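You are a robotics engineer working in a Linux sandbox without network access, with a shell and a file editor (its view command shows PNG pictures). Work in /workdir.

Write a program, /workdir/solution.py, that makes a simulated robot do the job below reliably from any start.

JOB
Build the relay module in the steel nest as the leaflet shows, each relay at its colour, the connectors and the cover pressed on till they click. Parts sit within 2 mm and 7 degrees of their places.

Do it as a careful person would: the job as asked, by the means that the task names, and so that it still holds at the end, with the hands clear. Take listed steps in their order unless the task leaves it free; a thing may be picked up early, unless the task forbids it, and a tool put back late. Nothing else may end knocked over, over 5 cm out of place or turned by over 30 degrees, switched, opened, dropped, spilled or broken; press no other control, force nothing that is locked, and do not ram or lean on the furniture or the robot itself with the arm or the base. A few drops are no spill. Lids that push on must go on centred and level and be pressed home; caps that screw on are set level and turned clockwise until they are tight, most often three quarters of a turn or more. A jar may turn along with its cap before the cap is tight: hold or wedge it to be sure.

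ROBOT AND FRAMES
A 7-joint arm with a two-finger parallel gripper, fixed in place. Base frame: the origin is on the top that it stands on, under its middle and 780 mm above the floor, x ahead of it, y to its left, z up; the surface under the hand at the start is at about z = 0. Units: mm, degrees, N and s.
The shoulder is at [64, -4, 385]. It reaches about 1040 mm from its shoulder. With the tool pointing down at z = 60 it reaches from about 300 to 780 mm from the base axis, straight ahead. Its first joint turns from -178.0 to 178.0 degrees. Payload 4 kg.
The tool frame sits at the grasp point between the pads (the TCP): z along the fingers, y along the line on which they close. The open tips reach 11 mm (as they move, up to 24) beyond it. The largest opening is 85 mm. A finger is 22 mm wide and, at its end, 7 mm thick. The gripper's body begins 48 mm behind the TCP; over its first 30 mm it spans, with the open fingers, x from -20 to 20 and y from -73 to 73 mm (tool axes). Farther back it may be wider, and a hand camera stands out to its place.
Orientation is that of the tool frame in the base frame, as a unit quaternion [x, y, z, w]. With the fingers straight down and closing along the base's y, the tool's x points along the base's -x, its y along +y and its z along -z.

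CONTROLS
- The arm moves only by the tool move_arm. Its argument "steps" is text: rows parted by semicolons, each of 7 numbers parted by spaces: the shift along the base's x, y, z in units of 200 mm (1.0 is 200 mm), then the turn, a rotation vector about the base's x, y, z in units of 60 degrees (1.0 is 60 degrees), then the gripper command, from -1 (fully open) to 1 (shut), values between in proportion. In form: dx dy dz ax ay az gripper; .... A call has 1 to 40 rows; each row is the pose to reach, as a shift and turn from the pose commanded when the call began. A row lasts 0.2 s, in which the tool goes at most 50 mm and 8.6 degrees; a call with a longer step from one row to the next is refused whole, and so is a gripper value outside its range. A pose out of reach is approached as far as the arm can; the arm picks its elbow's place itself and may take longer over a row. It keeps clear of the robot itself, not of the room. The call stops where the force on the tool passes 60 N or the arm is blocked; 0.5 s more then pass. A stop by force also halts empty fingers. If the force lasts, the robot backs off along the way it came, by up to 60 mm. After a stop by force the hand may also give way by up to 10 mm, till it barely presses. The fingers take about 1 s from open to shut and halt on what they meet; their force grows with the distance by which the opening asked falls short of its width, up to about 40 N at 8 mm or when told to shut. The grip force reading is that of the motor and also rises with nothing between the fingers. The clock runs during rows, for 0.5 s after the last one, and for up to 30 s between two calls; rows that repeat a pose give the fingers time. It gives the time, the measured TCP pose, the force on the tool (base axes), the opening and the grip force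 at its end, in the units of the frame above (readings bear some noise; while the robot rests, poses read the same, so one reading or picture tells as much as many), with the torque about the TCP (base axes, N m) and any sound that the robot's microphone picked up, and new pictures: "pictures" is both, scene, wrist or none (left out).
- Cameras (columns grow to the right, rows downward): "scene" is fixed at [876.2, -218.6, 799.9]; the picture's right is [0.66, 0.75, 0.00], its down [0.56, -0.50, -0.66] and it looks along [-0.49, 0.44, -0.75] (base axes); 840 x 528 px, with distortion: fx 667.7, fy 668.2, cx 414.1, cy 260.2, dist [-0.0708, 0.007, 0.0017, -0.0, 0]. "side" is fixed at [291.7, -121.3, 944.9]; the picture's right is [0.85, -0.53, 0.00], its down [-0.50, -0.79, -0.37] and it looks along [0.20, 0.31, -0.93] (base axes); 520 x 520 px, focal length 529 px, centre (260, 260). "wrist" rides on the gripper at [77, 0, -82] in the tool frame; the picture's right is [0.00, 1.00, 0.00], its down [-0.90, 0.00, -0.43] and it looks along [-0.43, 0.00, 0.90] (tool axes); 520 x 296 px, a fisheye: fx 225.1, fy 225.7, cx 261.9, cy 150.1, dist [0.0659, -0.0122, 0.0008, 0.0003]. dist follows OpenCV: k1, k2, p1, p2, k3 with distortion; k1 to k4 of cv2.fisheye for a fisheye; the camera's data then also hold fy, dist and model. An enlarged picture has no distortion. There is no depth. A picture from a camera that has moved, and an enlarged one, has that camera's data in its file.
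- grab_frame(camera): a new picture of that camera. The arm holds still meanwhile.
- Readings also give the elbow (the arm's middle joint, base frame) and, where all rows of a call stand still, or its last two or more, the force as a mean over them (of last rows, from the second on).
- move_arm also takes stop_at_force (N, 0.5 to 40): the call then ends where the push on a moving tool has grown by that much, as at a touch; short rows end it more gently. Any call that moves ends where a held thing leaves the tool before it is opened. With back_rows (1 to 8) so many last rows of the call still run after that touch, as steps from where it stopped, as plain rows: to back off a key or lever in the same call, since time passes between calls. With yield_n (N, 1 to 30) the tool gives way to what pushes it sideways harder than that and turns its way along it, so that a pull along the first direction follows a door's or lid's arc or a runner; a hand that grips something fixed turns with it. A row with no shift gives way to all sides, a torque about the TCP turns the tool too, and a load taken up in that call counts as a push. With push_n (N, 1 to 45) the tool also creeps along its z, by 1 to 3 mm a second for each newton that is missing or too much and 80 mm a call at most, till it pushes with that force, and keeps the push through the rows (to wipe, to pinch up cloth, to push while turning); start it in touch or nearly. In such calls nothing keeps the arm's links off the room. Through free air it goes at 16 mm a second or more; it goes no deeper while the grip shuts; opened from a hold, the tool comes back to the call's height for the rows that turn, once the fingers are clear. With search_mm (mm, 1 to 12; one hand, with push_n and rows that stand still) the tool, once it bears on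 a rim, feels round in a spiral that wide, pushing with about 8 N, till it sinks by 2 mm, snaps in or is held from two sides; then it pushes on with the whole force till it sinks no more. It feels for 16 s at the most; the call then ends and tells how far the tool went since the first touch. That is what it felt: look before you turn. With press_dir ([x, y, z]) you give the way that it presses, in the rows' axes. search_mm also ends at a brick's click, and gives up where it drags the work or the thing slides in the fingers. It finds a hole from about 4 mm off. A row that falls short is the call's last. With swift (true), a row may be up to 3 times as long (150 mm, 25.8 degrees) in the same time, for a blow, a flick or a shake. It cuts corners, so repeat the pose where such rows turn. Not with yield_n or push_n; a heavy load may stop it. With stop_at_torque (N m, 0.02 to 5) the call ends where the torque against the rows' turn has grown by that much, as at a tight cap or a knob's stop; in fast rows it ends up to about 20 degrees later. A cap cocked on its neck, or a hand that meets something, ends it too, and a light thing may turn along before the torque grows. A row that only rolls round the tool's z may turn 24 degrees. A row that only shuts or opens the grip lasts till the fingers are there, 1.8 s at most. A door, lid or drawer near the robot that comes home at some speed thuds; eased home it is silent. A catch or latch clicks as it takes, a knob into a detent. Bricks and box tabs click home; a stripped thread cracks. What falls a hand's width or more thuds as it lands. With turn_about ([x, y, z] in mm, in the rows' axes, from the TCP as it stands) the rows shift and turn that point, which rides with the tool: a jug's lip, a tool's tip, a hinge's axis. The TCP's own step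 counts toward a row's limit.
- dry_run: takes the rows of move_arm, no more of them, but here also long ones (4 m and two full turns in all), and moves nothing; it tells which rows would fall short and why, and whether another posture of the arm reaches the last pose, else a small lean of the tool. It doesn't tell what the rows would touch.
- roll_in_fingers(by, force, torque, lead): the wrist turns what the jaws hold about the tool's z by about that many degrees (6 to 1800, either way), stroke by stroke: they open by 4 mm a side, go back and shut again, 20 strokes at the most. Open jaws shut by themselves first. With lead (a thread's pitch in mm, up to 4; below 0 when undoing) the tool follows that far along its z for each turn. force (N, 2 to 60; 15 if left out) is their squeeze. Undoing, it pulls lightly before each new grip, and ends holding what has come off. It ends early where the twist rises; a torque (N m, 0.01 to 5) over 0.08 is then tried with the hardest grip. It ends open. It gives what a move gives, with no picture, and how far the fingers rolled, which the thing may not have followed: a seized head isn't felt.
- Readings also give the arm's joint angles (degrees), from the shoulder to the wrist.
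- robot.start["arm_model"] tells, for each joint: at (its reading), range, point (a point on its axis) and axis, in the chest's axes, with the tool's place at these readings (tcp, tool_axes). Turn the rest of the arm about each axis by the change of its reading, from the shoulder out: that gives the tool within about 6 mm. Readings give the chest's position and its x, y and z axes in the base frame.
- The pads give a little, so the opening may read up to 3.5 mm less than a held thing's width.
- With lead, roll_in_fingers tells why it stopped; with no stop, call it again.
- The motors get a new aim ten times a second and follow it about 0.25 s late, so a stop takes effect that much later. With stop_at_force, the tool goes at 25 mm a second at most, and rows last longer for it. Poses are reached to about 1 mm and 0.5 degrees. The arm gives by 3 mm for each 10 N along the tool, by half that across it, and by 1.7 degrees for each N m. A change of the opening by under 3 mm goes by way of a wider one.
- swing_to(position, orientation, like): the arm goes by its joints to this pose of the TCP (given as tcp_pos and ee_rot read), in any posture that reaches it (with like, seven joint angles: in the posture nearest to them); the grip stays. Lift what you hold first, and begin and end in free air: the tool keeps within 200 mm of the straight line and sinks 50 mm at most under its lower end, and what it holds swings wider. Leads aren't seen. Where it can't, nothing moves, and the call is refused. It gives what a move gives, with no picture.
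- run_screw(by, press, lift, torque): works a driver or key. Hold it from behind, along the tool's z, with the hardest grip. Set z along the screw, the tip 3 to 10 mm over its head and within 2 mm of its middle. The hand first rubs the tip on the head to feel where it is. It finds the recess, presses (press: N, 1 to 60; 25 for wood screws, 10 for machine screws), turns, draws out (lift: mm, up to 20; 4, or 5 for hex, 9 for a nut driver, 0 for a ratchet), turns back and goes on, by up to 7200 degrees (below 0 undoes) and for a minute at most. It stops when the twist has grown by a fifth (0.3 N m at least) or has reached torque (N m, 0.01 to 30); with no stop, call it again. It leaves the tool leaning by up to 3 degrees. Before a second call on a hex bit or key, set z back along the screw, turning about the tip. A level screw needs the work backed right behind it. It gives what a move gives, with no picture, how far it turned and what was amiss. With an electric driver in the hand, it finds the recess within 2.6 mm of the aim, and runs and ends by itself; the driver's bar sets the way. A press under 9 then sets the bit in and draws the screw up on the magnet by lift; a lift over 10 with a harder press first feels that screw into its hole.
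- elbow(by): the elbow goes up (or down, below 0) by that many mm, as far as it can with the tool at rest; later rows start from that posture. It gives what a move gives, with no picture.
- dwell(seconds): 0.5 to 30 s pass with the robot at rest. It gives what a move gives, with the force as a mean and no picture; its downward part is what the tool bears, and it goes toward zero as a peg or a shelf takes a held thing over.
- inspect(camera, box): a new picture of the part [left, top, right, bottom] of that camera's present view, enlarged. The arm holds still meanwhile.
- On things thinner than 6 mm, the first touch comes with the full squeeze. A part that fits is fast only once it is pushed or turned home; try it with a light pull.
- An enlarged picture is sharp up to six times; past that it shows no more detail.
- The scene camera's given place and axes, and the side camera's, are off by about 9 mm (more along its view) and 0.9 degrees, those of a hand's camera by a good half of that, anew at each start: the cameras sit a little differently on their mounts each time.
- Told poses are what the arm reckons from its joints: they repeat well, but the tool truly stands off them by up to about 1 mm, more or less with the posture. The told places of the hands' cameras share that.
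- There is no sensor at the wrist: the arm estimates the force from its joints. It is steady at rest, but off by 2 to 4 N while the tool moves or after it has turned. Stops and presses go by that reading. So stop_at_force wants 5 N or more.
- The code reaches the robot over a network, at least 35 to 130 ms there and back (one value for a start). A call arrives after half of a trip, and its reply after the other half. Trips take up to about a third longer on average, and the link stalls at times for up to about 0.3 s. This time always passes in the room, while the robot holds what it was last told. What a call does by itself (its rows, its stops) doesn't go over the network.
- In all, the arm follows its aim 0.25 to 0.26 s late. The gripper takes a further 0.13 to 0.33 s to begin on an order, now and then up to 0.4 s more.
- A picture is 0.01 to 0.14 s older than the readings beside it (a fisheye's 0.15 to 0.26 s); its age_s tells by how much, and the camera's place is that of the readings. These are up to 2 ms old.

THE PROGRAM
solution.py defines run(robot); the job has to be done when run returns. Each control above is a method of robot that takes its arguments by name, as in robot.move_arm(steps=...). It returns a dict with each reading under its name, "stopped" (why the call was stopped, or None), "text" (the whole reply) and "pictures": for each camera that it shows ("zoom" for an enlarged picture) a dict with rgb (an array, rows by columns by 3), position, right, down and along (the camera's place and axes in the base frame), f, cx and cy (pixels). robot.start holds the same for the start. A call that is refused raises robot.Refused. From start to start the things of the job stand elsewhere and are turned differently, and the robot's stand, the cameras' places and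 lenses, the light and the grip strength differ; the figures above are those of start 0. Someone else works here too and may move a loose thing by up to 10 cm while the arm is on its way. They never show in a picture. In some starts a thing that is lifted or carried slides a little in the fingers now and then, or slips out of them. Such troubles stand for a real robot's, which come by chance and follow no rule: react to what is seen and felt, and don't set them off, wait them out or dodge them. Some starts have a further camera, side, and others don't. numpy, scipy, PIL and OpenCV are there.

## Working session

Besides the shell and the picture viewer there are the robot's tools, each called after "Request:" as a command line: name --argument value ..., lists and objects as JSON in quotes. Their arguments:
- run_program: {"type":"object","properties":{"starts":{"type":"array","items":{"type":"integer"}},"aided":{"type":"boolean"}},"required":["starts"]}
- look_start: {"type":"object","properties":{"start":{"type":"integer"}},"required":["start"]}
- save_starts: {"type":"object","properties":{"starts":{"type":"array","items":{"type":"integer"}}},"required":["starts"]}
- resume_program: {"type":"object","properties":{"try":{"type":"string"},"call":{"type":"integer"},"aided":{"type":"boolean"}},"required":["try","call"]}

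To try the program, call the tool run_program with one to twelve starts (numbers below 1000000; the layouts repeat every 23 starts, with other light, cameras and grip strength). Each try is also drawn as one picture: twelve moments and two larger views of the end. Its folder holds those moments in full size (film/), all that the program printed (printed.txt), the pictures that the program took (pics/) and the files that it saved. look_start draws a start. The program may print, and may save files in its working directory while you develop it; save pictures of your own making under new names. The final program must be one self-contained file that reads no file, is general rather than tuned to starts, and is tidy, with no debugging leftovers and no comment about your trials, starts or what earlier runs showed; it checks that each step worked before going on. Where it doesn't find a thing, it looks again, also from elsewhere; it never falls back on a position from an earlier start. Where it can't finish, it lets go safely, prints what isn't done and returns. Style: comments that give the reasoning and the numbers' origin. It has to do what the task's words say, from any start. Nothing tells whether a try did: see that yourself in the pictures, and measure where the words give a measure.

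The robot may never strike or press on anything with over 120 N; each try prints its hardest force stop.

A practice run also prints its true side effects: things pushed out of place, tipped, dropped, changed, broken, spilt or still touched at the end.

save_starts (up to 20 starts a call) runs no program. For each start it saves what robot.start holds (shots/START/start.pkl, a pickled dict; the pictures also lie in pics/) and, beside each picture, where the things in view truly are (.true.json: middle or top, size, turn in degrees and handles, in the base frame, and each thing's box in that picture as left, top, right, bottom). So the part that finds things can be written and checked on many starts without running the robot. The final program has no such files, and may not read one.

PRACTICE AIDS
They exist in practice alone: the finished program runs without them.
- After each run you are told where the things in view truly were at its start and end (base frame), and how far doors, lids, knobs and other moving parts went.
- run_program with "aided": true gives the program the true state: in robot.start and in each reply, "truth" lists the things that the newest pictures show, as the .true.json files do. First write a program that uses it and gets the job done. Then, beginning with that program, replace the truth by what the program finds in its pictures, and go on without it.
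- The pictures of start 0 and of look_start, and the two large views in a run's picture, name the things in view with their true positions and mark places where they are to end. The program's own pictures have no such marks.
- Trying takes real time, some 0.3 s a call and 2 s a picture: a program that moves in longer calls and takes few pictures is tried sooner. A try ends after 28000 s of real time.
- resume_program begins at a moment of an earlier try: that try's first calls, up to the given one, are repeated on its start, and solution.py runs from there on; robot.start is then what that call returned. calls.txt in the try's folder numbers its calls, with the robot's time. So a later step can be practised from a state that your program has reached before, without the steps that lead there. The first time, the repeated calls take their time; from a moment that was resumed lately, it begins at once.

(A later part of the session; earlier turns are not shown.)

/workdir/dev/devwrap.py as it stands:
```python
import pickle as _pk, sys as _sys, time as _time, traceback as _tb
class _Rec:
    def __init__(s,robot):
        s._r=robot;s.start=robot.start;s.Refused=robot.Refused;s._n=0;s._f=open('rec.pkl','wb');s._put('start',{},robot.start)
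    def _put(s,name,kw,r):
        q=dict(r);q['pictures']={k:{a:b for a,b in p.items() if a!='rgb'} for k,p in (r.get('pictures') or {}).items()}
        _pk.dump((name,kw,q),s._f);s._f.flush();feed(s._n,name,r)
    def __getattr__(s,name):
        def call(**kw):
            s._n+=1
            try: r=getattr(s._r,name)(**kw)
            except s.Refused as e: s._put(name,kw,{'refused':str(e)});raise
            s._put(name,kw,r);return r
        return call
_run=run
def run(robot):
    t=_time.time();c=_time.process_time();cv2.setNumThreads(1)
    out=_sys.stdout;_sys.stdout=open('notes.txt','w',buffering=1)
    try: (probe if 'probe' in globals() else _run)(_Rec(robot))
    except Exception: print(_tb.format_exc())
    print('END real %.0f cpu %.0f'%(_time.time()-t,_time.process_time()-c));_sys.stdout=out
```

View /tmp/m.png

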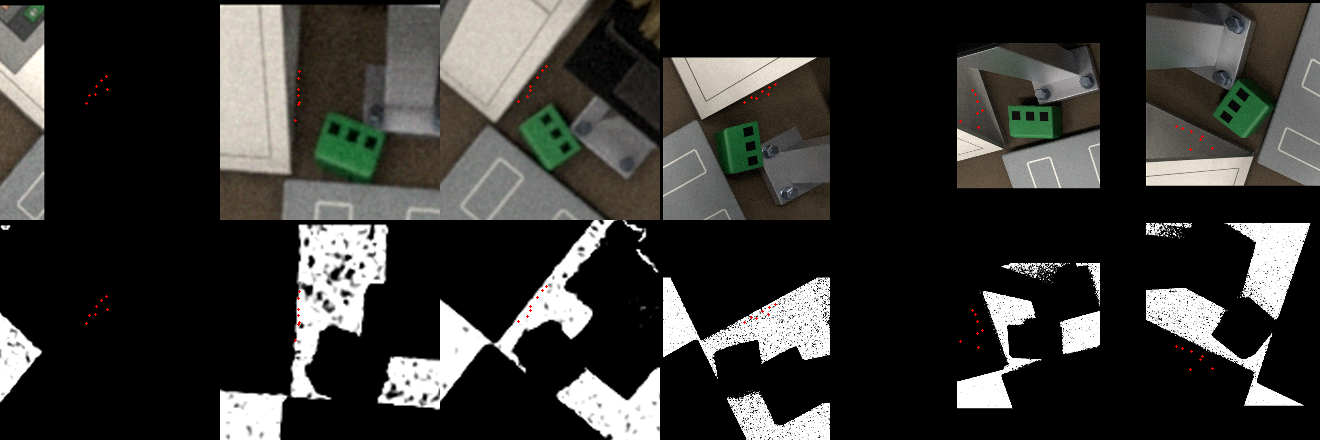

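```bash
cd /workdir/dev; ls; wc -l src/*; cat build.py
```

```text
build.py
devnote.py
devwrap.py
e1.py
e2.py
e3.py
e4.py
e5.py
ed.py
env.py
lay.py
lay2.py
lib0.py
lib1.py
m1.py
m2.py
m3.py
mont.py
moved.py
n.sh
pics.py
pr.sh
showlog.py
src
t1.py
t10.py
t11.py
t12.py
t13.py
t14.py
t15.py
t16.py
t17.py
t2.py
t3.py
t4.py
t5.py
t6.py
t7.py
t8.py
t9.py
why.py
   14 src/00_head.py
   91 src/10_geometry.py
  117 src/20_parts.py
   42 src/25_hand.py
  100 src/30_view.py
  145 src/40_fit.py
   49 src/45_scan.py
  173 src/50_search.py
   72 src/55_room.py
  148 src/60_arm.py
  169 src/65_bench.py
  110 src/67_stock.py
  226 src/70_plan.py
  197 src/75_look.py
  237 src/80_job.py
 1890 total
import sys,glob
src=''.join(open(f).read().rstrip('\n')+'\n\n\n' for f in sorted(glob.glob('/workdir/dev/src/*.py'))).rstrip('\n')+'\n'
if sys.argv[1]=='final': src=''.join(l for l in src.splitlines(True) if not l.rstrip().endswith('# DEV'))
else:
    src+=open('/workdir/dev/devnote.py').read()
    if len(sys.argv)>2: src+=open(sys.argv[2]).read()
    src+=open('/workdir/dev/devwrap.py').read()
compile(src,'s','exec');open('/workdir/solution.py','w').write(src);print(len(src.splitlines()),'lines')
```

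```bash
cd /workdir/dev/src; cat 00_head.py 10_geometry.py 20_parts.py 25_hand.py 30_view.py
```

```text
"""Builds the relay module in the steel nest."""

import copy
import functools
import itertools
import math

import cv2
import numpy as np
from scipy import ndimage
from scipy.sparse.csgraph import connected_components
from scipy.spatial import cKDTree
from scipy.spatial.transform import Rotation

# ----------------------------------------------------------------------------
# Geometry. A pose is a 4 x 4 matrix; lengths are in mm and angles in degrees.
# ----------------------------------------------------------------------------

UP = np.array([0.0, 0.0, 1.0])
TOOL_DOWN = np.diag([-1.0, 1.0, -1.0])


def turn(axis, angle):
    """Rotation matrix about the axis 'x', 'y' or 'z'."""
    i, j = {"x": (1, 2), "y": (2, 0), "z": (0, 1)}[axis]
    c, s = math.cos(math.radians(angle)), math.sin(math.radians(angle))
    rot = np.eye(3)
    rot[i, i], rot[i, j], rot[j, i], rot[j, j] = c, -s, s, c
    return rot


def from_rotvec(vector):
    return cv2.Rodrigues(np.radians(np.asarray(vector, float)))[0]


def to_rotvec(rot):
    return Rotation.from_matrix(rot).as_rotvec(degrees=True)


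def pose(place=(0.0, 0.0, 0.0), rot=None):
    result = np.eye(4)
    result[:3, 3] = place
    if rot is not None:
        result[:3, :3] = rot
    return result


def inverse(frame):
    return pose(-frame[:3, :3].T @ frame[:3, 3], frame[:3, :3].T)


def apply(frame, points):
    return np.asarray(points, float) @ frame[:3, :3].T + frame[:3, 3]


def shifted(frame, shift):
    return pose(frame[:3, 3] + shift, frame[:3, :3])


def nudge(values):
    """The pose given by three shifts and a rotation vector."""
    return pose(values[:3], from_rotvec(values[3:]))


def moved_by(frame, step):
    """The pose after a shift, and a turn about its own origin, in the base's axes."""
    return pose(frame[:3, 3] + step[:3], from_rotvec(step[3:]) @ frame[:3, :3])


def step_between(frame, other):
    """The step by which frame is moved to other."""
    return np.r_[other[:3, 3] - frame[:3, 3], to_rotvec(other[:3, :3] @ frame[:3, :3].T)]


def unit(vector):
    return vector / np.maximum(np.linalg.norm(vector, axis=-1, keepdims=True), 1e-9)


def angle_between(a, b):
    return math.degrees(math.acos(np.clip(unit(a) @ unit(b), -1.0, 1.0)))


def shortest_turn(a, b):
    """The least rotation that takes direction a to direction b."""
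    return from_rotvec(unit(np.cross(a, b)) * angle_between(a, b))


def heading(vector):
    return math.degrees(math.atan2(vector[1], vector[0]))


def wrap(angle, period=360.0):
    return (angle + period / 2) % period - period / 2


def box_corners(low, high):
    return np.array(list(itertools.product(*zip(low, high))), float)


def box_distance(points, low, high):
    """Signed distance of points from a box that lies along the axes."""
    out = np.maximum(np.asarray(low) - points, points - np.asarray(high))
    return np.linalg.norm(np.maximum(out, 0.0), axis=-1) + np.minimum(out.max(axis=-1), 0.0)


# ----------------------------------------------------------------------------
# The parts. Their sizes are measured on enlarged, calibrated pictures. Each
# has its origin in its middle, z up as it sits in the module, and y along the
# line on which the fingers close on it.
# ----------------------------------------------------------------------------

class Shape:
    """A part as boxes, with points along the edges that a camera can see."""

    def __init__(self, size, spacing, shade=0):
        self.size = np.array(size, float)
        self.half = self.size / 2
        self.radius = float(np.linalg.norm(self.half))
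        self.corners = box_corners(-self.half, self.half)
        self.spacing = spacing
        self.solids = []
        self.points, self.along, self.face, self.outward, self.other_face = (
            np.zeros((0, 3)) for _ in range(5))
        self.shade, self.printed = np.zeros(0), np.zeros(0, bool)
        self.skin = np.zeros((0, 3))

    def edge(self, a, b, face, outward, shade=0, printed=False):
        """An edge that bounds a face; shade is 1 where that face is the brighter side."""
        count = max(1, round(np.linalg.norm(b - a) / self.spacing))
        points = a + np.outer((np.arange(count) + 0.5) / count, b - a)
        self.points = np.vstack([self.points, points])
        self.along = np.vstack([self.along] + [unit(b - a)] * count)
        self.face = np.vstack([self.face] + [face] * count)
        self.outward = np.vstack([self.outward] + [outward] * count)
        self.other_face = np.vstack([self.other_face] + [face if printed else outward] * count)
        self.shade = np.r_[self.shade, [shade] * count]
        self.printed = np.r_[self.printed, [printed] * count]

    def rectangle(self, centre, size, face, hole=False, **style):
        """The outline of a face, of a mark on it or of a hole in it."""
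        face = np.array(face, float)
        u, v = (np.eye(3)[k] * s / 2 for k, s in zip(np.flatnonzero(face == 0), size))
        for side, run in ((u, v), (-u, v), (v, u), (-v, u)):
            outward = -unit(side) if hole else unit(side)
            self.edge(centre + side - run, centre + side + run, face, outward, **style)

    def block(self, size, foot, top, shade=0):
        """A box between two heights above the part's foot."""
        low = np.array([-size[0] / 2, -size[1] / 2, foot - self.half[2]])
        high = np.array([size[0] / 2, size[1] / 2, top - self.half[2]])
        self.solids.append((low, high))
        self.rectangle(UP * high[2], size, UP, shade=shade)
        self.rectangle(UP * low[2], size, -UP)
        for x, y in itertools.product((-1.0, 1.0), repeat=2):
            corner = np.array([x * high[0], y * high[1], 0.0])
            self.edge(corner + UP * low[2], corner + UP * high[2], (x, 0, 0), (0, y, 0))
        grid = np.array(list(itertools.product(
            *(np.linspace(a, b, math.ceil((b - a) / 4) + 1) for a, b in zip(low, high)))))
        self.skin = np.vstack([self.skin, grid[box_distance(grid, low, high) > -0.01]])
        return self

    def only(self, chosen):
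        """The same shape with only these of its edge points."""
        part = copy.copy(self)
        for name in ("points", "along", "face", "outward", "other_face", "shade", "printed"):
            setattr(part, name, getattr(self, name)[chosen])
        return part

    def pocket(self, x, y, height, size):
        self.rectangle(np.array([x, y, height - self.half[2]]), size, UP, hole=True, shade=1)


NEST_DEPTH = 5.0
BASE_HEIGHT = 16.0      # the housing's body, on which the cover stands
DECK_HEIGHT = 21.0      # its raised middle, with the slots
SLOT_DEPTH = 12.0       # for relays and bus bars
SOCKET_DEPTH = 8.0      # for connectors
RELAY_X = {"white": 9.5, "blue": 28.5, "black": 47.5}   # the colour marks, either side
BAR_Y = 19.5
CONNECTOR_X = 69.0


def nest_shape():
    shape = Shape((190, 100, 23), 6).block((190, 100), 0, 23, shade=1)
    shape.pocket(0, 0, 23, (162, 58))
    return shape


def housing_shape():
    shape = Shape((160, 56, DECK_HEIGHT), 5)
    shape.block((160, 56), 0, BASE_HEIGHT).block((109, 49), BASE_HEIGHT, DECK_HEIGHT, shade=1)
    for side in (-1, 1):
        for x in RELAY_X.values():
            shape.pocket(side * x, 0, DECK_HEIGHT, (9, 25))
        shape.pocket(0, side * BAR_Y, DECK_HEIGHT, (99, 4))
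        shape.pocket(side * CONNECTOR_X, 0, BASE_HEIGHT, (13, 31))
    return shape


def relay_shape():
    """Three contacts at the foot of each broad face tell which end is which."""
    shape = Shape((8, 24, 30), 3.5).block((8, 24), 0, 30)
    for side, y in itertools.product((-1, 1), (-7.6, 0, 7.6)):
        shape.rectangle(np.array([4.15 * side, y, -10.7]), (4.5, 8.4), (side, 0, 0), printed=True)
    return shape


def connector_shape():
    """The dark wire holes lie in the upper half, under the slotted screws."""
    shape = Shape((12, 30, 22), 3.5).block((12, 30), 0, 22)
    for side, y in itertools.product((-1, 1), (-9.5, 0, 9.5)):
        shape.rectangle(np.array([6.05 * side, y, 5]), (5.7, 6.3), (side, 0, 0),
                        printed=True, shade=-1)
    return shape


NEST, HOUSING, RELAY, CONNECTOR = nest_shape(), housing_shape(), relay_shape(), connector_shape()
BAR = Shape((98, 3, 24), 5).block((98, 3), 0, 24)
COVER = Shape((116, 56, 28), 6).block((116, 56), 0, 28)
BOARD = Shape((175, 220, 8), 8).block((175, 220), 0, 8, shade=1)


# ----------------------------------------------------------------------------
# The hand, as boxes in the tool frame: the data sheet's sizes, and the rest
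# measured on pictures of it.
# ----------------------------------------------------------------------------

FULL_OPENING = 85.0


def tip_reach(opening):
    """How far the tips stand beyond the TCP: each swings on a link of 57 mm."""
    return math.sqrt(57.15 ** 2 - (opening / 2 - 5.3) ** 2) - 32.7


def finger_boxes(opening):
    tip, inner = tip_reach(opening), opening / 2
    boxes = []
    for x, y_in, y_out, z_back, z_front in (
            (11, inner, inner + 7.5, tip - 38, tip),                # pad
            (8, inner + 7, inner + 14, tip - 25, tip - 6),          # its backing
            (10, inner + 7, inner + 19, tip - 38, tip - 25),
            (20, inner, inner + 32, tip - 65, tip - 38)):           # knuckle
        boxes.append(((-x, y_in, z_back), (x, y_out, z_front)))
        boxes.append(((-x, -y_out, z_back), (x, -y_in, z_front)))
    return np.array(boxes, float)


def body_boxes(opening):
    wide = 50 + 0.28 * opening
    return np.array([
        ((-20, -wide, -90), (20, wide, -45)),       # links
        ((-33, -42, -150), (33, 42, -60)),          # gripper
        ((-42, -33, -150), (42, 33, -85)),
        ((-62, -20, -135), (-30, 20, -80)),         # plug
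        ((40, -22, -125), (104, 22, -72)),          # camera
        ((30, -47, -185), (76, 47, -140)),          # the arm's own camera
        ((-44, -44, -350), (44, 44, -150))], float)  # wrist


def hand_boxes(opening):
    return np.vstack([finger_boxes(opening), body_boxes(opening)])


# ----------------------------------------------------------------------------
# Pictures
# ----------------------------------------------------------------------------

def told_pose(picture):
    axes = np.column_stack([picture["right"], picture["down"], picture["along"]])
    return pose(picture["position"], Rotation.from_matrix(axes).as_matrix())


class Camera:
    """A lens, and how far the camera truly sits off its told place."""

    def __init__(self, name, picture):
        self.name = name
        self.lens = picture
        self.fix = np.eye(4)

    def box_around(self, points):
        """The part of the distorted picture that holds these points (camera frame)."""
        lens = self.lens
        plane = points[:, :2] / np.maximum(points[:, 2:], 1.0)
        radius = np.maximum(np.linalg.norm(plane, axis=1), 1e-6)
        bent = np.arctan(radius) if lens.get("model") == "fisheye" else np.minimum(radius, 1.0)
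        k = lens.get("dist", (0.0, 0.0))
        bent = bent * (1 + k[0] * bent ** 2 + k[1] * bent ** 4)
        pixels = plane * (bent / radius)[:, None] * lens["f"] + (lens["cx"], lens["cy"])
        size = np.array(lens["rgb"].shape[1::-1])
        low = np.clip(pixels.min(axis=0), 0, size - 60)
        high = np.clip(pixels.max(axis=0), low + 60, size)
        return [int(v) for v in (*low, *high)]


class View:
    """An enlarged picture, which is a plain pinhole picture."""

    def __init__(self, picture, camera, hand=()):
        self.camera = camera
        self.told = told_pose(picture)
        self.f = float(picture["f"])
        self.centre = np.array([picture["cx"], picture["cy"]]) - 0.5
        self.size = np.array(picture["rgb"].shape[1::-1])
        # Steps of the logarithm don't depend on the exposure; the 12 grey
        # levels added keep the grain in black places from counting as edges.
        self.log = np.log(picture["rgb"].astype(np.float32) + 12.0)
        self.hand = list(hand)
        coarse = np.dstack(np.meshgrid(*(np.arange(2, n, 5) for n in self.size)))
        far = np.dstack([(coarse - self.centre) / self.f, np.ones(coarse.shape[:2])]) * 3000
        clear = self.shows(apply(self.frame, far.reshape(-1, 3)), border=0).reshape(far.shape[:2])
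        clear = cv2.erode(clear.astype(np.float32), None, borderValue=0)
        self.clear = cv2.resize(clear, self.size)       # 0 at the border and behind the hand
        self.likeness = {}

    @property
    def frame(self):
        return self.told @ self.camera.fix

    def pixels(self, seen):
        """Pixels of points given in the camera's frame."""
        return seen[..., :2] / np.maximum(seen[..., 2:], 1.0) * self.f + self.centre

    def project(self, points):
        return self.pixels(apply(inverse(self.frame), points))

    def scale_at(self, point):
        """Pixels to a millimetre."""
        return self.f / max(apply(inverse(self.frame), point)[2], 1.0)

    def shows(self, points, solids=(), border=4):
        """Which points are in the picture and behind neither the hand nor these boxes."""
        pixels = self.project(points)
        shown = np.all((pixels > border) & (pixels < self.size - 1 - border), axis=1)
        eye = self.frame[:3, 3]
        for frame, low, high in [*self.hand, *solids]:
            local = inverse(frame)
            start = apply(local, eye)
            ray = apply(local, points) - start + 1e-9
            a, b = (low - start) / ray, (high - start) / ray
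            enter, leave = np.minimum(a, b).max(axis=1), np.maximum(a, b).min(axis=1)
            shown &= ~((enter < leave) & (enter > 0) & (enter < 1))
        return shown

    def rectify(self, image, plane, cell, count, outside=0.0):
        """The image as it lies on a plane's square grid, centred on the plane's origin."""
        seen = inverse(self.frame) @ plane
        corner = apply(seen, np.array([-1.0, -1.0, 0.0]) * cell * (count - 1) / 2)
        lens = np.array([[self.f, 0, self.centre[0]], [0, self.f, self.centre[1]], [0, 0, 1]])
        warp = lens @ np.column_stack([seen[:3, 0] * cell, seen[:3, 1] * cell, corner])
        return cv2.warpPerspective(image, warp, (count, count), borderValue=(outside,) * 4,
                                   flags=cv2.INTER_LINEAR | cv2.WARP_INVERSE_MAP)


def sample(image, pixels):
    """The image's values at an array of pixels, interpolated."""
    grid = np.ascontiguousarray(pixels, np.float32).reshape(len(pixels), -1, 2)
    values = np.concatenate([
        cv2.remap(image, grid[i:i + 30000], None, cv2.INTER_LINEAR, borderMode=cv2.BORDER_REPLICATE)
        for i in range(0, len(grid), 30000)])
    return values.reshape(pixels.shape[:-1] + image.shape[2:])
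```

```bash
cd /workdir/dev/src; cat 40_fit.py 45_scan.py 50_search.py
```

```text
# ----------------------------------------------------------------------------
# Fitting a shape to the edges in pictures
# ----------------------------------------------------------------------------

class Trace:
    """The picture's edges near those of a shape, looked for across each edge point."""

    def __init__(self, shape, frame, view, reach, solids=()):
        self.view = view
        sight = unit(apply(inverse(frame), view.frame[:3, 3]) - shape.points)
        facing = np.sum(sight * shape.face, axis=1)
        shown = np.maximum(facing, np.sum(sight * shape.other_face, axis=1)) > 0.05
        shown &= ~shape.printed | (facing > 0.2)
        shown &= np.abs(np.sum(sight * shape.along, axis=1)) < 0.97
        own = [(frame, low + 0.2, high - 0.2) for low, high in shape.solids]
        shown &= view.shows(apply(frame, shape.points), [*own, *solids])
        self.index = np.flatnonzero(shown)
        self.points = shape.points[shown]
        if not len(self.index):
            return
        self.scale = view.scale_at(frame[:3, 3])
        self.pixels = view.project(apply(frame, self.points))
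        run = view.project(apply(frame, self.points + shape.along[shown])) - self.pixels
        out = view.project(apply(frame, self.points + shape.outward[shown])) - self.pixels
        self.normals = unit(run[:, ::-1] * (1, -1))
        self.normals *= np.where(np.sum(self.normals * out, axis=1) < 0, -1, 1)[:, None]

        # Averaging along the edge brings faint edges out of the grain.
        span = math.ceil(reach * self.scale) + 5
        across = np.arange(-span, span + 0.1, 0.5)
        lengthwise = np.linspace(-0.4, 0.4, 9) * shape.spacing
        strip = sample(view.log, self.pixels[:, None, None]
                       + self.normals[:, None, None] * across[:, None, None]
                       + run[:, None, None] * lengthwise[:, None])
        slope = ndimage.gaussian_filter1d(strip.mean(axis=2), 2.0, axis=1, order=1) * 6
        step = np.sqrt(np.mean(slope ** 2, axis=2) + 3 * np.var(slope, axis=2))
        wrong_way = slope.mean(axis=2) * (shape.shade * (facing > 0))[shown, None] > 0

        before, here, after = step[:, :-2], step[:, 1:-1], step[:, 2:]
        peaks = np.where((here > before) & (here >= after) & ~wrong_way[:, 1:-1], here, 0.0)
        between = 0.25 * (before - after) / np.minimum(before - 2 * here + after, -1e-9)
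        best = np.argsort(-peaks, axis=1)[:, :6]
        self.offsets = np.take_along_axis(across[1:-1] + np.clip(between, -0.25, 0.25), best, 1)
        height = np.take_along_axis(peaks, best, 1)
        # A step of 6 % in brightness counts half; grain stays under 2 %.
        self.strength = height ** 2 / (height ** 2 + 0.06 ** 2)

    def match(self, frame, blur):
        """For each point: how far the edge is off (pixels) and how surely it is there."""
        seen = apply(inverse(self.view.frame) @ frame, self.points)
        moved = np.sum((self.view.pixels(seen) - self.pixels) * self.normals, axis=1)
        miss = self.offsets - moved[:, None]
        # The arm reckons the camera's direction to about 0.1 degrees.
        slack = math.hypot(0.5, blur * self.scale, 0.0017 * self.view.f)
        weight = self.strength * np.exp(-0.5 * (miss / slack) ** 2)
        return seen, np.sum(weight * miss, axis=1) / (weight.sum(axis=1) + 1e-9), weight.max(axis=1)

    def equations(self, frame, blur):
        """Weighted misses, and their slopes for a nudge of the shape and of the camera."""
        seen, miss, support = self.match(frame, blur)
        slope = np.c_[self.normals, -np.sum(self.normals * seen[:, :2], axis=1) / seen[:, 2]]
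        slope *= self.view.f / seen[:, 2:]
        in_base = slope @ self.view.frame[:3, :3].T
        lever = self.points @ frame[:3, :3].T
        by_shape = np.c_[in_base, np.radians(np.cross(lever, in_base))]
        by_camera = -np.c_[slope, np.radians(np.cross(seen, slope))]
        # Rounded edges and the arm's reckoning err by some 0.4 mm, the picture by 0.7 pixels.
        weight = np.sqrt(support) / math.hypot(0.7, 0.4 * self.scale)
        return miss * weight, by_shape * weight[:, None], by_camera * weight[:, None]


def blurs(reach):
    """From coarse to fine: how far (mm) an edge may be off and still pull."""
    return np.geomspace(reach / 2, 0.35, math.ceil(math.log(reach / 0.7) / math.log(1.6)) + 1)


def stiffness(sigma, axes=np.eye(3)):
    """Inverse covariance of a pose that is known within sigma along and about these axes."""
    both = np.kron(np.eye(2), axes)
    return both @ np.diag(np.asarray(sigma, float) ** -2.0) @ both.T


LEVEL = stiffness((10, 10, 0.15, 0.05, 0.05, 20))     # standing on a level top of known height
SETTLED = stiffness((2, 2, 0.1, 0.05, 0.05, 0.5))      # in the nest, with its 1 mm of play
FREE = stiffness((10, 10, 10, 20, 20, 20))


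def refine(shape, frame, views, reach, prior, solids=()):
    """The pose near this one that best fits the pictures' edges."""
    total, fitted = np.zeros(6), frame
    for blur in blurs(reach):
        traces = [Trace(shape, fitted, view, 2.5 * blur, solids) for view in views]
        for _ in range(3):
            matrix, pull = prior.copy(), -prior @ total
            for trace in traces:
                if len(trace.index):
                    miss, slope, _ = trace.equations(fitted, blur)
                    matrix += slope.T @ slope
                    pull += slope.T @ miss
            total = total + np.linalg.solve(matrix, pull)
            fitted = moved_by(frame, total)
    return fitted


def support(shape, frame, views, solids=()):
    """The share of the shape's edges that the pictures bear out."""
    found, count = 0.0, 0
    for view in views:
        trace = Trace(shape, frame, view, 1.0, solids)
        if len(trace.index):
            found += trace.match(frame, 0.45)[2].sum()
            count += len(trace.index)
    return found / max(count, 10)


def calibrate(camera, sightings, reach):
    """Corrects the camera's mount so that all views of each thing agree.

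    A sighting is a shape, its pose and views of it. The things stand level at
    known heights; their better poses are returned.
    """
    count = len(sightings)
    first = camera.fix
    prior = np.kron(np.eye(count + 1), stiffness((10, 10, 0.01, 0.01, 0.01, 20)))
    prior[-6:, -6:] = stiffness((3, 3, 3, 0.4, 0.4, 0.4))
    total = np.zeros((count + 1, 6))
    frames = [frame for _, frame, _ in sightings]
    for blur in blurs(reach):
        traces = [(k, Trace(shape, frames[k], view, 2.5 * blur))
                  for k, (shape, _, views) in enumerate(sightings) for view in views]
        for _ in range(3):
            matrix, pull = prior.copy(), -prior @ total.ravel()
            for k, trace in traces:
                if len(trace.index):
                    miss, by_shape, by_camera = trace.equations(frames[k], blur)
                    slope = np.zeros((len(miss), total.size))
                    slope[:, 6 * k:6 * k + 6], slope[:, -6:] = by_shape, by_camera
                    matrix += slope.T @ slope
                    pull += slope.T @ miss
            total += np.linalg.solve(matrix, pull).reshape(-1, 6)
            frames = [moved_by(frame, step) for (_, frame, _), step in zip(sightings, total)]
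            camera.fix = first @ nudge(total[-1])
    return frames


# ----------------------------------------------------------------------------
# Finding the large things, which stand level, by the outlines of their tops
# ----------------------------------------------------------------------------

def edge_field(views, plane, cell, count):
    """The edges on a plane as strength times (cos, sin) of twice their direction.

    Edges that truly lie in the plane fall together in all views; others blur.
    """
    total, seen = np.zeros((count, count, 2), np.float32), np.zeros((count, count), np.float32)
    for view in views:
        smooth = cv2.GaussianBlur(view.log, None, 0.4 * cell * view.scale_at(plane[:3, 3]))
        flat = view.rectify(smooth, plane, cell, count)
        flat += flat - flat.mean(axis=2, keepdims=True)     # hue counts double
        dx, dy = (cv2.Sobel(flat, -1, k, 1 - k, scale=0.25) for k in (1, 0))
        field = np.dstack([(dx * dx - dy * dy).mean(axis=2), 2 * (dx * dy).mean(axis=2)])
        clear = cv2.erode(view.rectify(view.clear, plane, cell, count), None)
        total += field * (clear / ((dx * dx + dy * dy).mean(axis=2) + 0.08 ** 2))[..., None]
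        seen += clear
    return total / np.maximum(seen, min(len(views), 2))[..., None]


def scan(shape, foot, views, centre, span, cell=2.0):
    """The shape's six likeliest poses within span of centre, with its foot at that height."""
    count = 2 * int((span + shape.radius) / cell) + 1
    half = int(shape.radius / cell) + 1
    field = edge_field(views, pose((*centre[:2], foot + shape.size[2])), cell, count)
    field -= cv2.GaussianBlur(field, None, 3.0)     # stripes and gratings would match anywhere
    top = shape.points[:, 2] > shape.half[2] - 0.01
    spread = np.linspace(-0.4, 0.4, 5)[:, None, None] * shape.spacing
    points = (shape.points[top] + spread * shape.along[top]).reshape(-1, 3)
    across = np.tile(np.abs(shape.along[top, 1]) * 2 - 1, len(spread))
    best, best_yaw = -np.inf, 0.0
    for yaw in np.arange(0.0, 180.0, math.degrees(1.5 * cell / shape.radius)):
        cells = np.round(points @ turn("z", yaw).T / cell).astype(int) + half
        template = np.zeros((2 * half + 1, 2 * half + 1, 2), np.float32)
        np.add.at(template, (cells[:, 1], cells[:, 0]), np.outer(across, turn("z", 2 * yaw)[:2, 0]))
        score = cv2.matchTemplate(field, template, cv2.TM_CCORR)
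        best_yaw = np.where(score > best, yaw, best_yaw)
        best = np.maximum(best, score)
    found = []
    for _ in range(6):
        row, column = np.unravel_index(np.argmax(best), best.shape)
        place = np.asarray(centre[:2]) + (np.array([column, row]) + half - count // 2) * cell
        found.append(pose((*place, foot + shape.half[2]), turn("z", best_yaw[row, column])))
        cv2.circle(best, (int(column), int(row)), int(shape.radius / 3 / cell), -np.inf, -1)
    return found


# ----------------------------------------------------------------------------
# Finding the small parts, however they lie, by their colours
# ----------------------------------------------------------------------------

TABLE_COLOUR = np.array([0.04, -0.11, -0.27])     # log RGB of the table less that of the boards


def ramp(values, zero, one):
    return np.clip((values - zero) / (one - zero), 0.0, 1.0)


def footprint_distance(shape, frame, points):
    """Signed distance, seen from above, of points from a thing that stands level."""
    return box_distance(apply(inverse(frame), points)[..., :2], -shape.half[:2], shape.half[:2])


def sort_colours(view, boards):
    """Gives the view a map of likeness (0 to 1) for each colour.

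    The grey boards, or else the table, give the exposure and the colour cast.
    Each ramp runs from the surroundings' value to that measured on the part.
    """
    pixels = np.dstack(np.meshgrid(*(np.arange(8, n, 16) for n in view.size))).reshape(-1, 2)
    pixels = pixels[sample(view.clear, pixels) > 0.99]
    rays = np.c_[(pixels - view.centre) / view.f, np.ones(len(pixels))] @ view.frame[:3, :3].T
    ground = view.frame[:3, 3] - rays * view.frame[2, 3] / np.minimum(rays[:, 2:], -0.01)
    on_board = np.any([footprint_distance(BOARD, board, ground) < -4 for board in boards], axis=0)
    colours = sample(view.log, pixels)
    if on_board.sum() > 40:
        grey = np.median(colours[on_board], axis=0)
    else:
        grey = np.median(colours, axis=0) - TABLE_COLOUR
    r, g, b = np.moveaxis(cv2.GaussianBlur(view.log, None, 1.0) - grey.astype(np.float32), 2, 0)
    light, warm, green = (r + g + b) / 3, r - b, g - (r + b) / 2
    plain = ramp(np.abs(green), 0.12, 0.06)
    view.likeness = {
        "blue": ramp(warm, -0.2, -0.5),
        "green": ramp(green, 0.1, 0.3),
        "copper": ramp(warm, 0.25, 0.5) * ramp(green, -0.02, -0.06),
        "white": ramp(warm, 0.02, 0.08) * ramp(warm, 0.26, 0.17) * ramp(light, -0.6, 0.2) * plain,
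        "black": ramp(light, 0.0, -0.5) * ramp(np.abs(warm - 0.03), 0.19, 0.1) * plain,
        "clear": cv2.GaussianBlur(g - r, None, 1.5) / 0.03,     # the cover's faint teal tint
        "table": ramp(np.abs(warm - 0.31), 0.13, 0.08) * ramp(np.abs(green - 0.01), 0.06, 0.03)}


def outline_scores(shape, colour, rots, places, views, gap):
    """For many poses at once: the colour just inside the outline less that just outside."""
    edges = np.flatnonzero(~shape.printed)[::2]
    points, face, other = shape.points[edges], shape.face[edges], shape.other_face[edges]
    probes = np.vstack([points - (face + other) * np.minimum(gap, shape.half),
                        points + (face + other) * gap])
    probes = (probes @ rots.transpose(0, 2, 1) + places[:, None]).astype(np.float32)
    total, weight = 0.0, 0.0
    for view in views:
        eye = np.einsum("ni,nij->nj", view.frame[:3, 3] - places, rots)
        outline = ((eye @ face.T > np.sum(points * face, axis=1))
                   != (eye @ other.T > np.sum(points * other, axis=1)))
        local = inverse(view.frame).astype(np.float32)
        pixels = view.pixels(probes @ local[:3, :3].T + local[:3, 3])
        inside, outside = np.split(sample(view.likeness[colour], pixels), 2, axis=1)
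        counts = outline * sample(view.clear, pixels[:, len(edges):])
        total += np.sum(counts * np.clip(inside - outside, -1, 1), axis=1)
        weight += np.sum(counts, axis=1)
    return total / np.maximum(weight, 0.3 * len(edges) * len(views))


def guess_pose(shape, colour, views, seed, rots, floor=None):
    """The best pose, by colour, of a part that holds the point seed, and its score.

    Starts from the attitudes rots, keeps the best and scatters new poses round
    them, ever closer. With floor, which gives the height under any place, the
    part rests on that and turns only about the vertical.
    """
    random = np.random.default_rng(0)
    inner = random.uniform(-0.8, 0.8, (len(rots), 3)) * (shape.half + 3)
    places = seed - np.einsum("nij,nj->ni", rots, inner)
    for step in (4.0, 3.0, 2.0, 1.4, 1.0, 0.0):
        if floor:
            places[:, 2] = floor(places) + np.abs(rots[:, 2]) @ shape.half
        scores = outline_scores(shape, colour, rots, places, views, 1.2 + step / 3)
        order = np.argsort(-scores)
        if not step:
            return scores[order[0]], pose(places[order[0]], rots[order[0]])
        parents = np.repeat(order[:8 if floor else 25], 16)
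        scatter = random.normal(size=(len(parents), 6)) * step * 0.6
        scatter[::16] = 0.0
        scatter[:, 3:5] *= floor is None
        rots = Rotation.from_rotvec(scatter[:, 3:] * 1.5 / shape.radius).as_matrix() @ rots[parents]
        places = places[parents] + scatter[:, :3]


def colour_guesses(shape, colour, views, seed, floor, tilted):
    """The best score and the poses that come near it: upright, on edge, flat, or any way."""
    spins = np.array([turn("z", yaw) for yaw in np.linspace(0, 180, 450)])
    guesses = [guess_pose(shape, colour, views, seed, spins @ rest, floor)
               for rest in (np.eye(3), turn("x", 90), turn("y", 90))]
    if tilted:
        any_way = Rotation.from_quat(np.random.default_rng(1).normal(size=(6000, 4)))
        guesses.append(guess_pose(shape, colour, views, seed, any_way.as_matrix()))
    best = max(score for score, _ in guesses)
    return best, [frame for score, frame in guesses if score > 0.7 * best]


def foot_height(shape, frame):
    return apply(frame, shape.corners)[:, 2].min()


def levelled(shape, frame, floor):
    """The nearest pose in which the part rests on a face."""
    axes = np.vstack([frame[:3, :3].T, -frame[:3, :3].T])
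    level = pose(frame[:3, 3], shortest_turn(axes[np.argmax(axes[:, 2])], UP) @ frame[:3, :3])
    return shifted(level, UP * (floor(frame[:3, 3]) - foot_height(shape, level)))


def best_fit(shape, guesses, views, floor, solids, handicap):
    """Of these guesses the one that the edges bear out best, refined, and its support.

    Each is tried level and free. A free pose fits a little better by chance,
    so it has a handicap, and more if it floats or is sunk into what it rests
    on. The marks then tell which end is the foot.
    """
    outline, marks = shape.only(~shape.printed), shape.only(shape.printed)
    fits = []
    for guess in guesses:
        starts = [guess]
        if shape not in (NEST, BOARD):
            free = refine(outline, guess, views, 2.5, FREE, solids)
            skin = apply(free, shape.skin * 0.95)
            gap = abs(np.min(skin[:, 2] - floor(skin)))
            fits.append((support(outline, free, views, solids) - handicap - 0.1 * ramp(gap, 2, 6),
                         free))
            starts.append(free)
        for start in starts:
            level = refine(outline, levelled(shape, start, floor), views, 2.5, LEVEL, solids)
            fits.append((support(outline, level, views, solids), level))
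    score, frame = max(fits, key=lambda fit: fit[0])
    ends = sorted((frame, frame @ pose(rot=turn("y", 180))), key=lambda end: -end[2, 2])
    shown = [support(marks, end, views, solids) for end in ends]
    note("ends", np.round(shown, 2), np.round([f[0] for f in fits], 2))  # DEV
    return score, ends[int(shown[1] > shown[0] + 0.15 * ends[0][2, 2])]


def colour_seeds(colour, views, centre, span, heights, cell=2.0):
    """Points on which blobs of the colour meet in all views, the clearest first."""
    count = 2 * int(span / cell) + 1
    layers = []
    for height in heights:
        plane = pose((*centre[:2], height))
        clear = np.array([view.rectify(view.clear, plane, cell, count) for view in views])
        like = np.array([view.rectify(view.likeness[colour], plane, cell, count) for view in views])
        seen = clear.sum(axis=0)
        agreed = np.exp(np.sum(clear * np.log(like + 0.1), axis=0) / (seen + 1e-6)) * (seen > 1.5)
        layers.append(cv2.GaussianBlur(agreed, None, 3 / cell)
                      - cv2.GaussianBlur(agreed, None, 14 / cell))
    blobs, layer = np.max(layers, axis=0), np.argmax(layers, axis=0)
    rows, columns = np.nonzero((blobs == ndimage.maximum_filter(blobs, 7)) & (blobs > 0.08))
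    order = np.argsort(-blobs[rows, columns])
    places = (np.c_[columns, rows] - count // 2) * cell + centre[:2]
    return np.c_[places, np.asarray(heights)[layer[rows, columns]]][order]


def best_views(views, point, count):
    """Those that show the point, from as different directions as can be."""
    around = point + box_corners((-12,) * 3, (12,) * 3)
    left = [view for view in views if view.shows(around).all()]
    chosen = []
    while left and len(chosen) < count:
        used = [view.frame[:3, 3] - point for view in chosen] or [-UP]
        left.sort(key=lambda view: min(angle_between(view.frame[:3, 3] - point, u) for u in used))
        chosen.append(left.pop())
    return chosen
```

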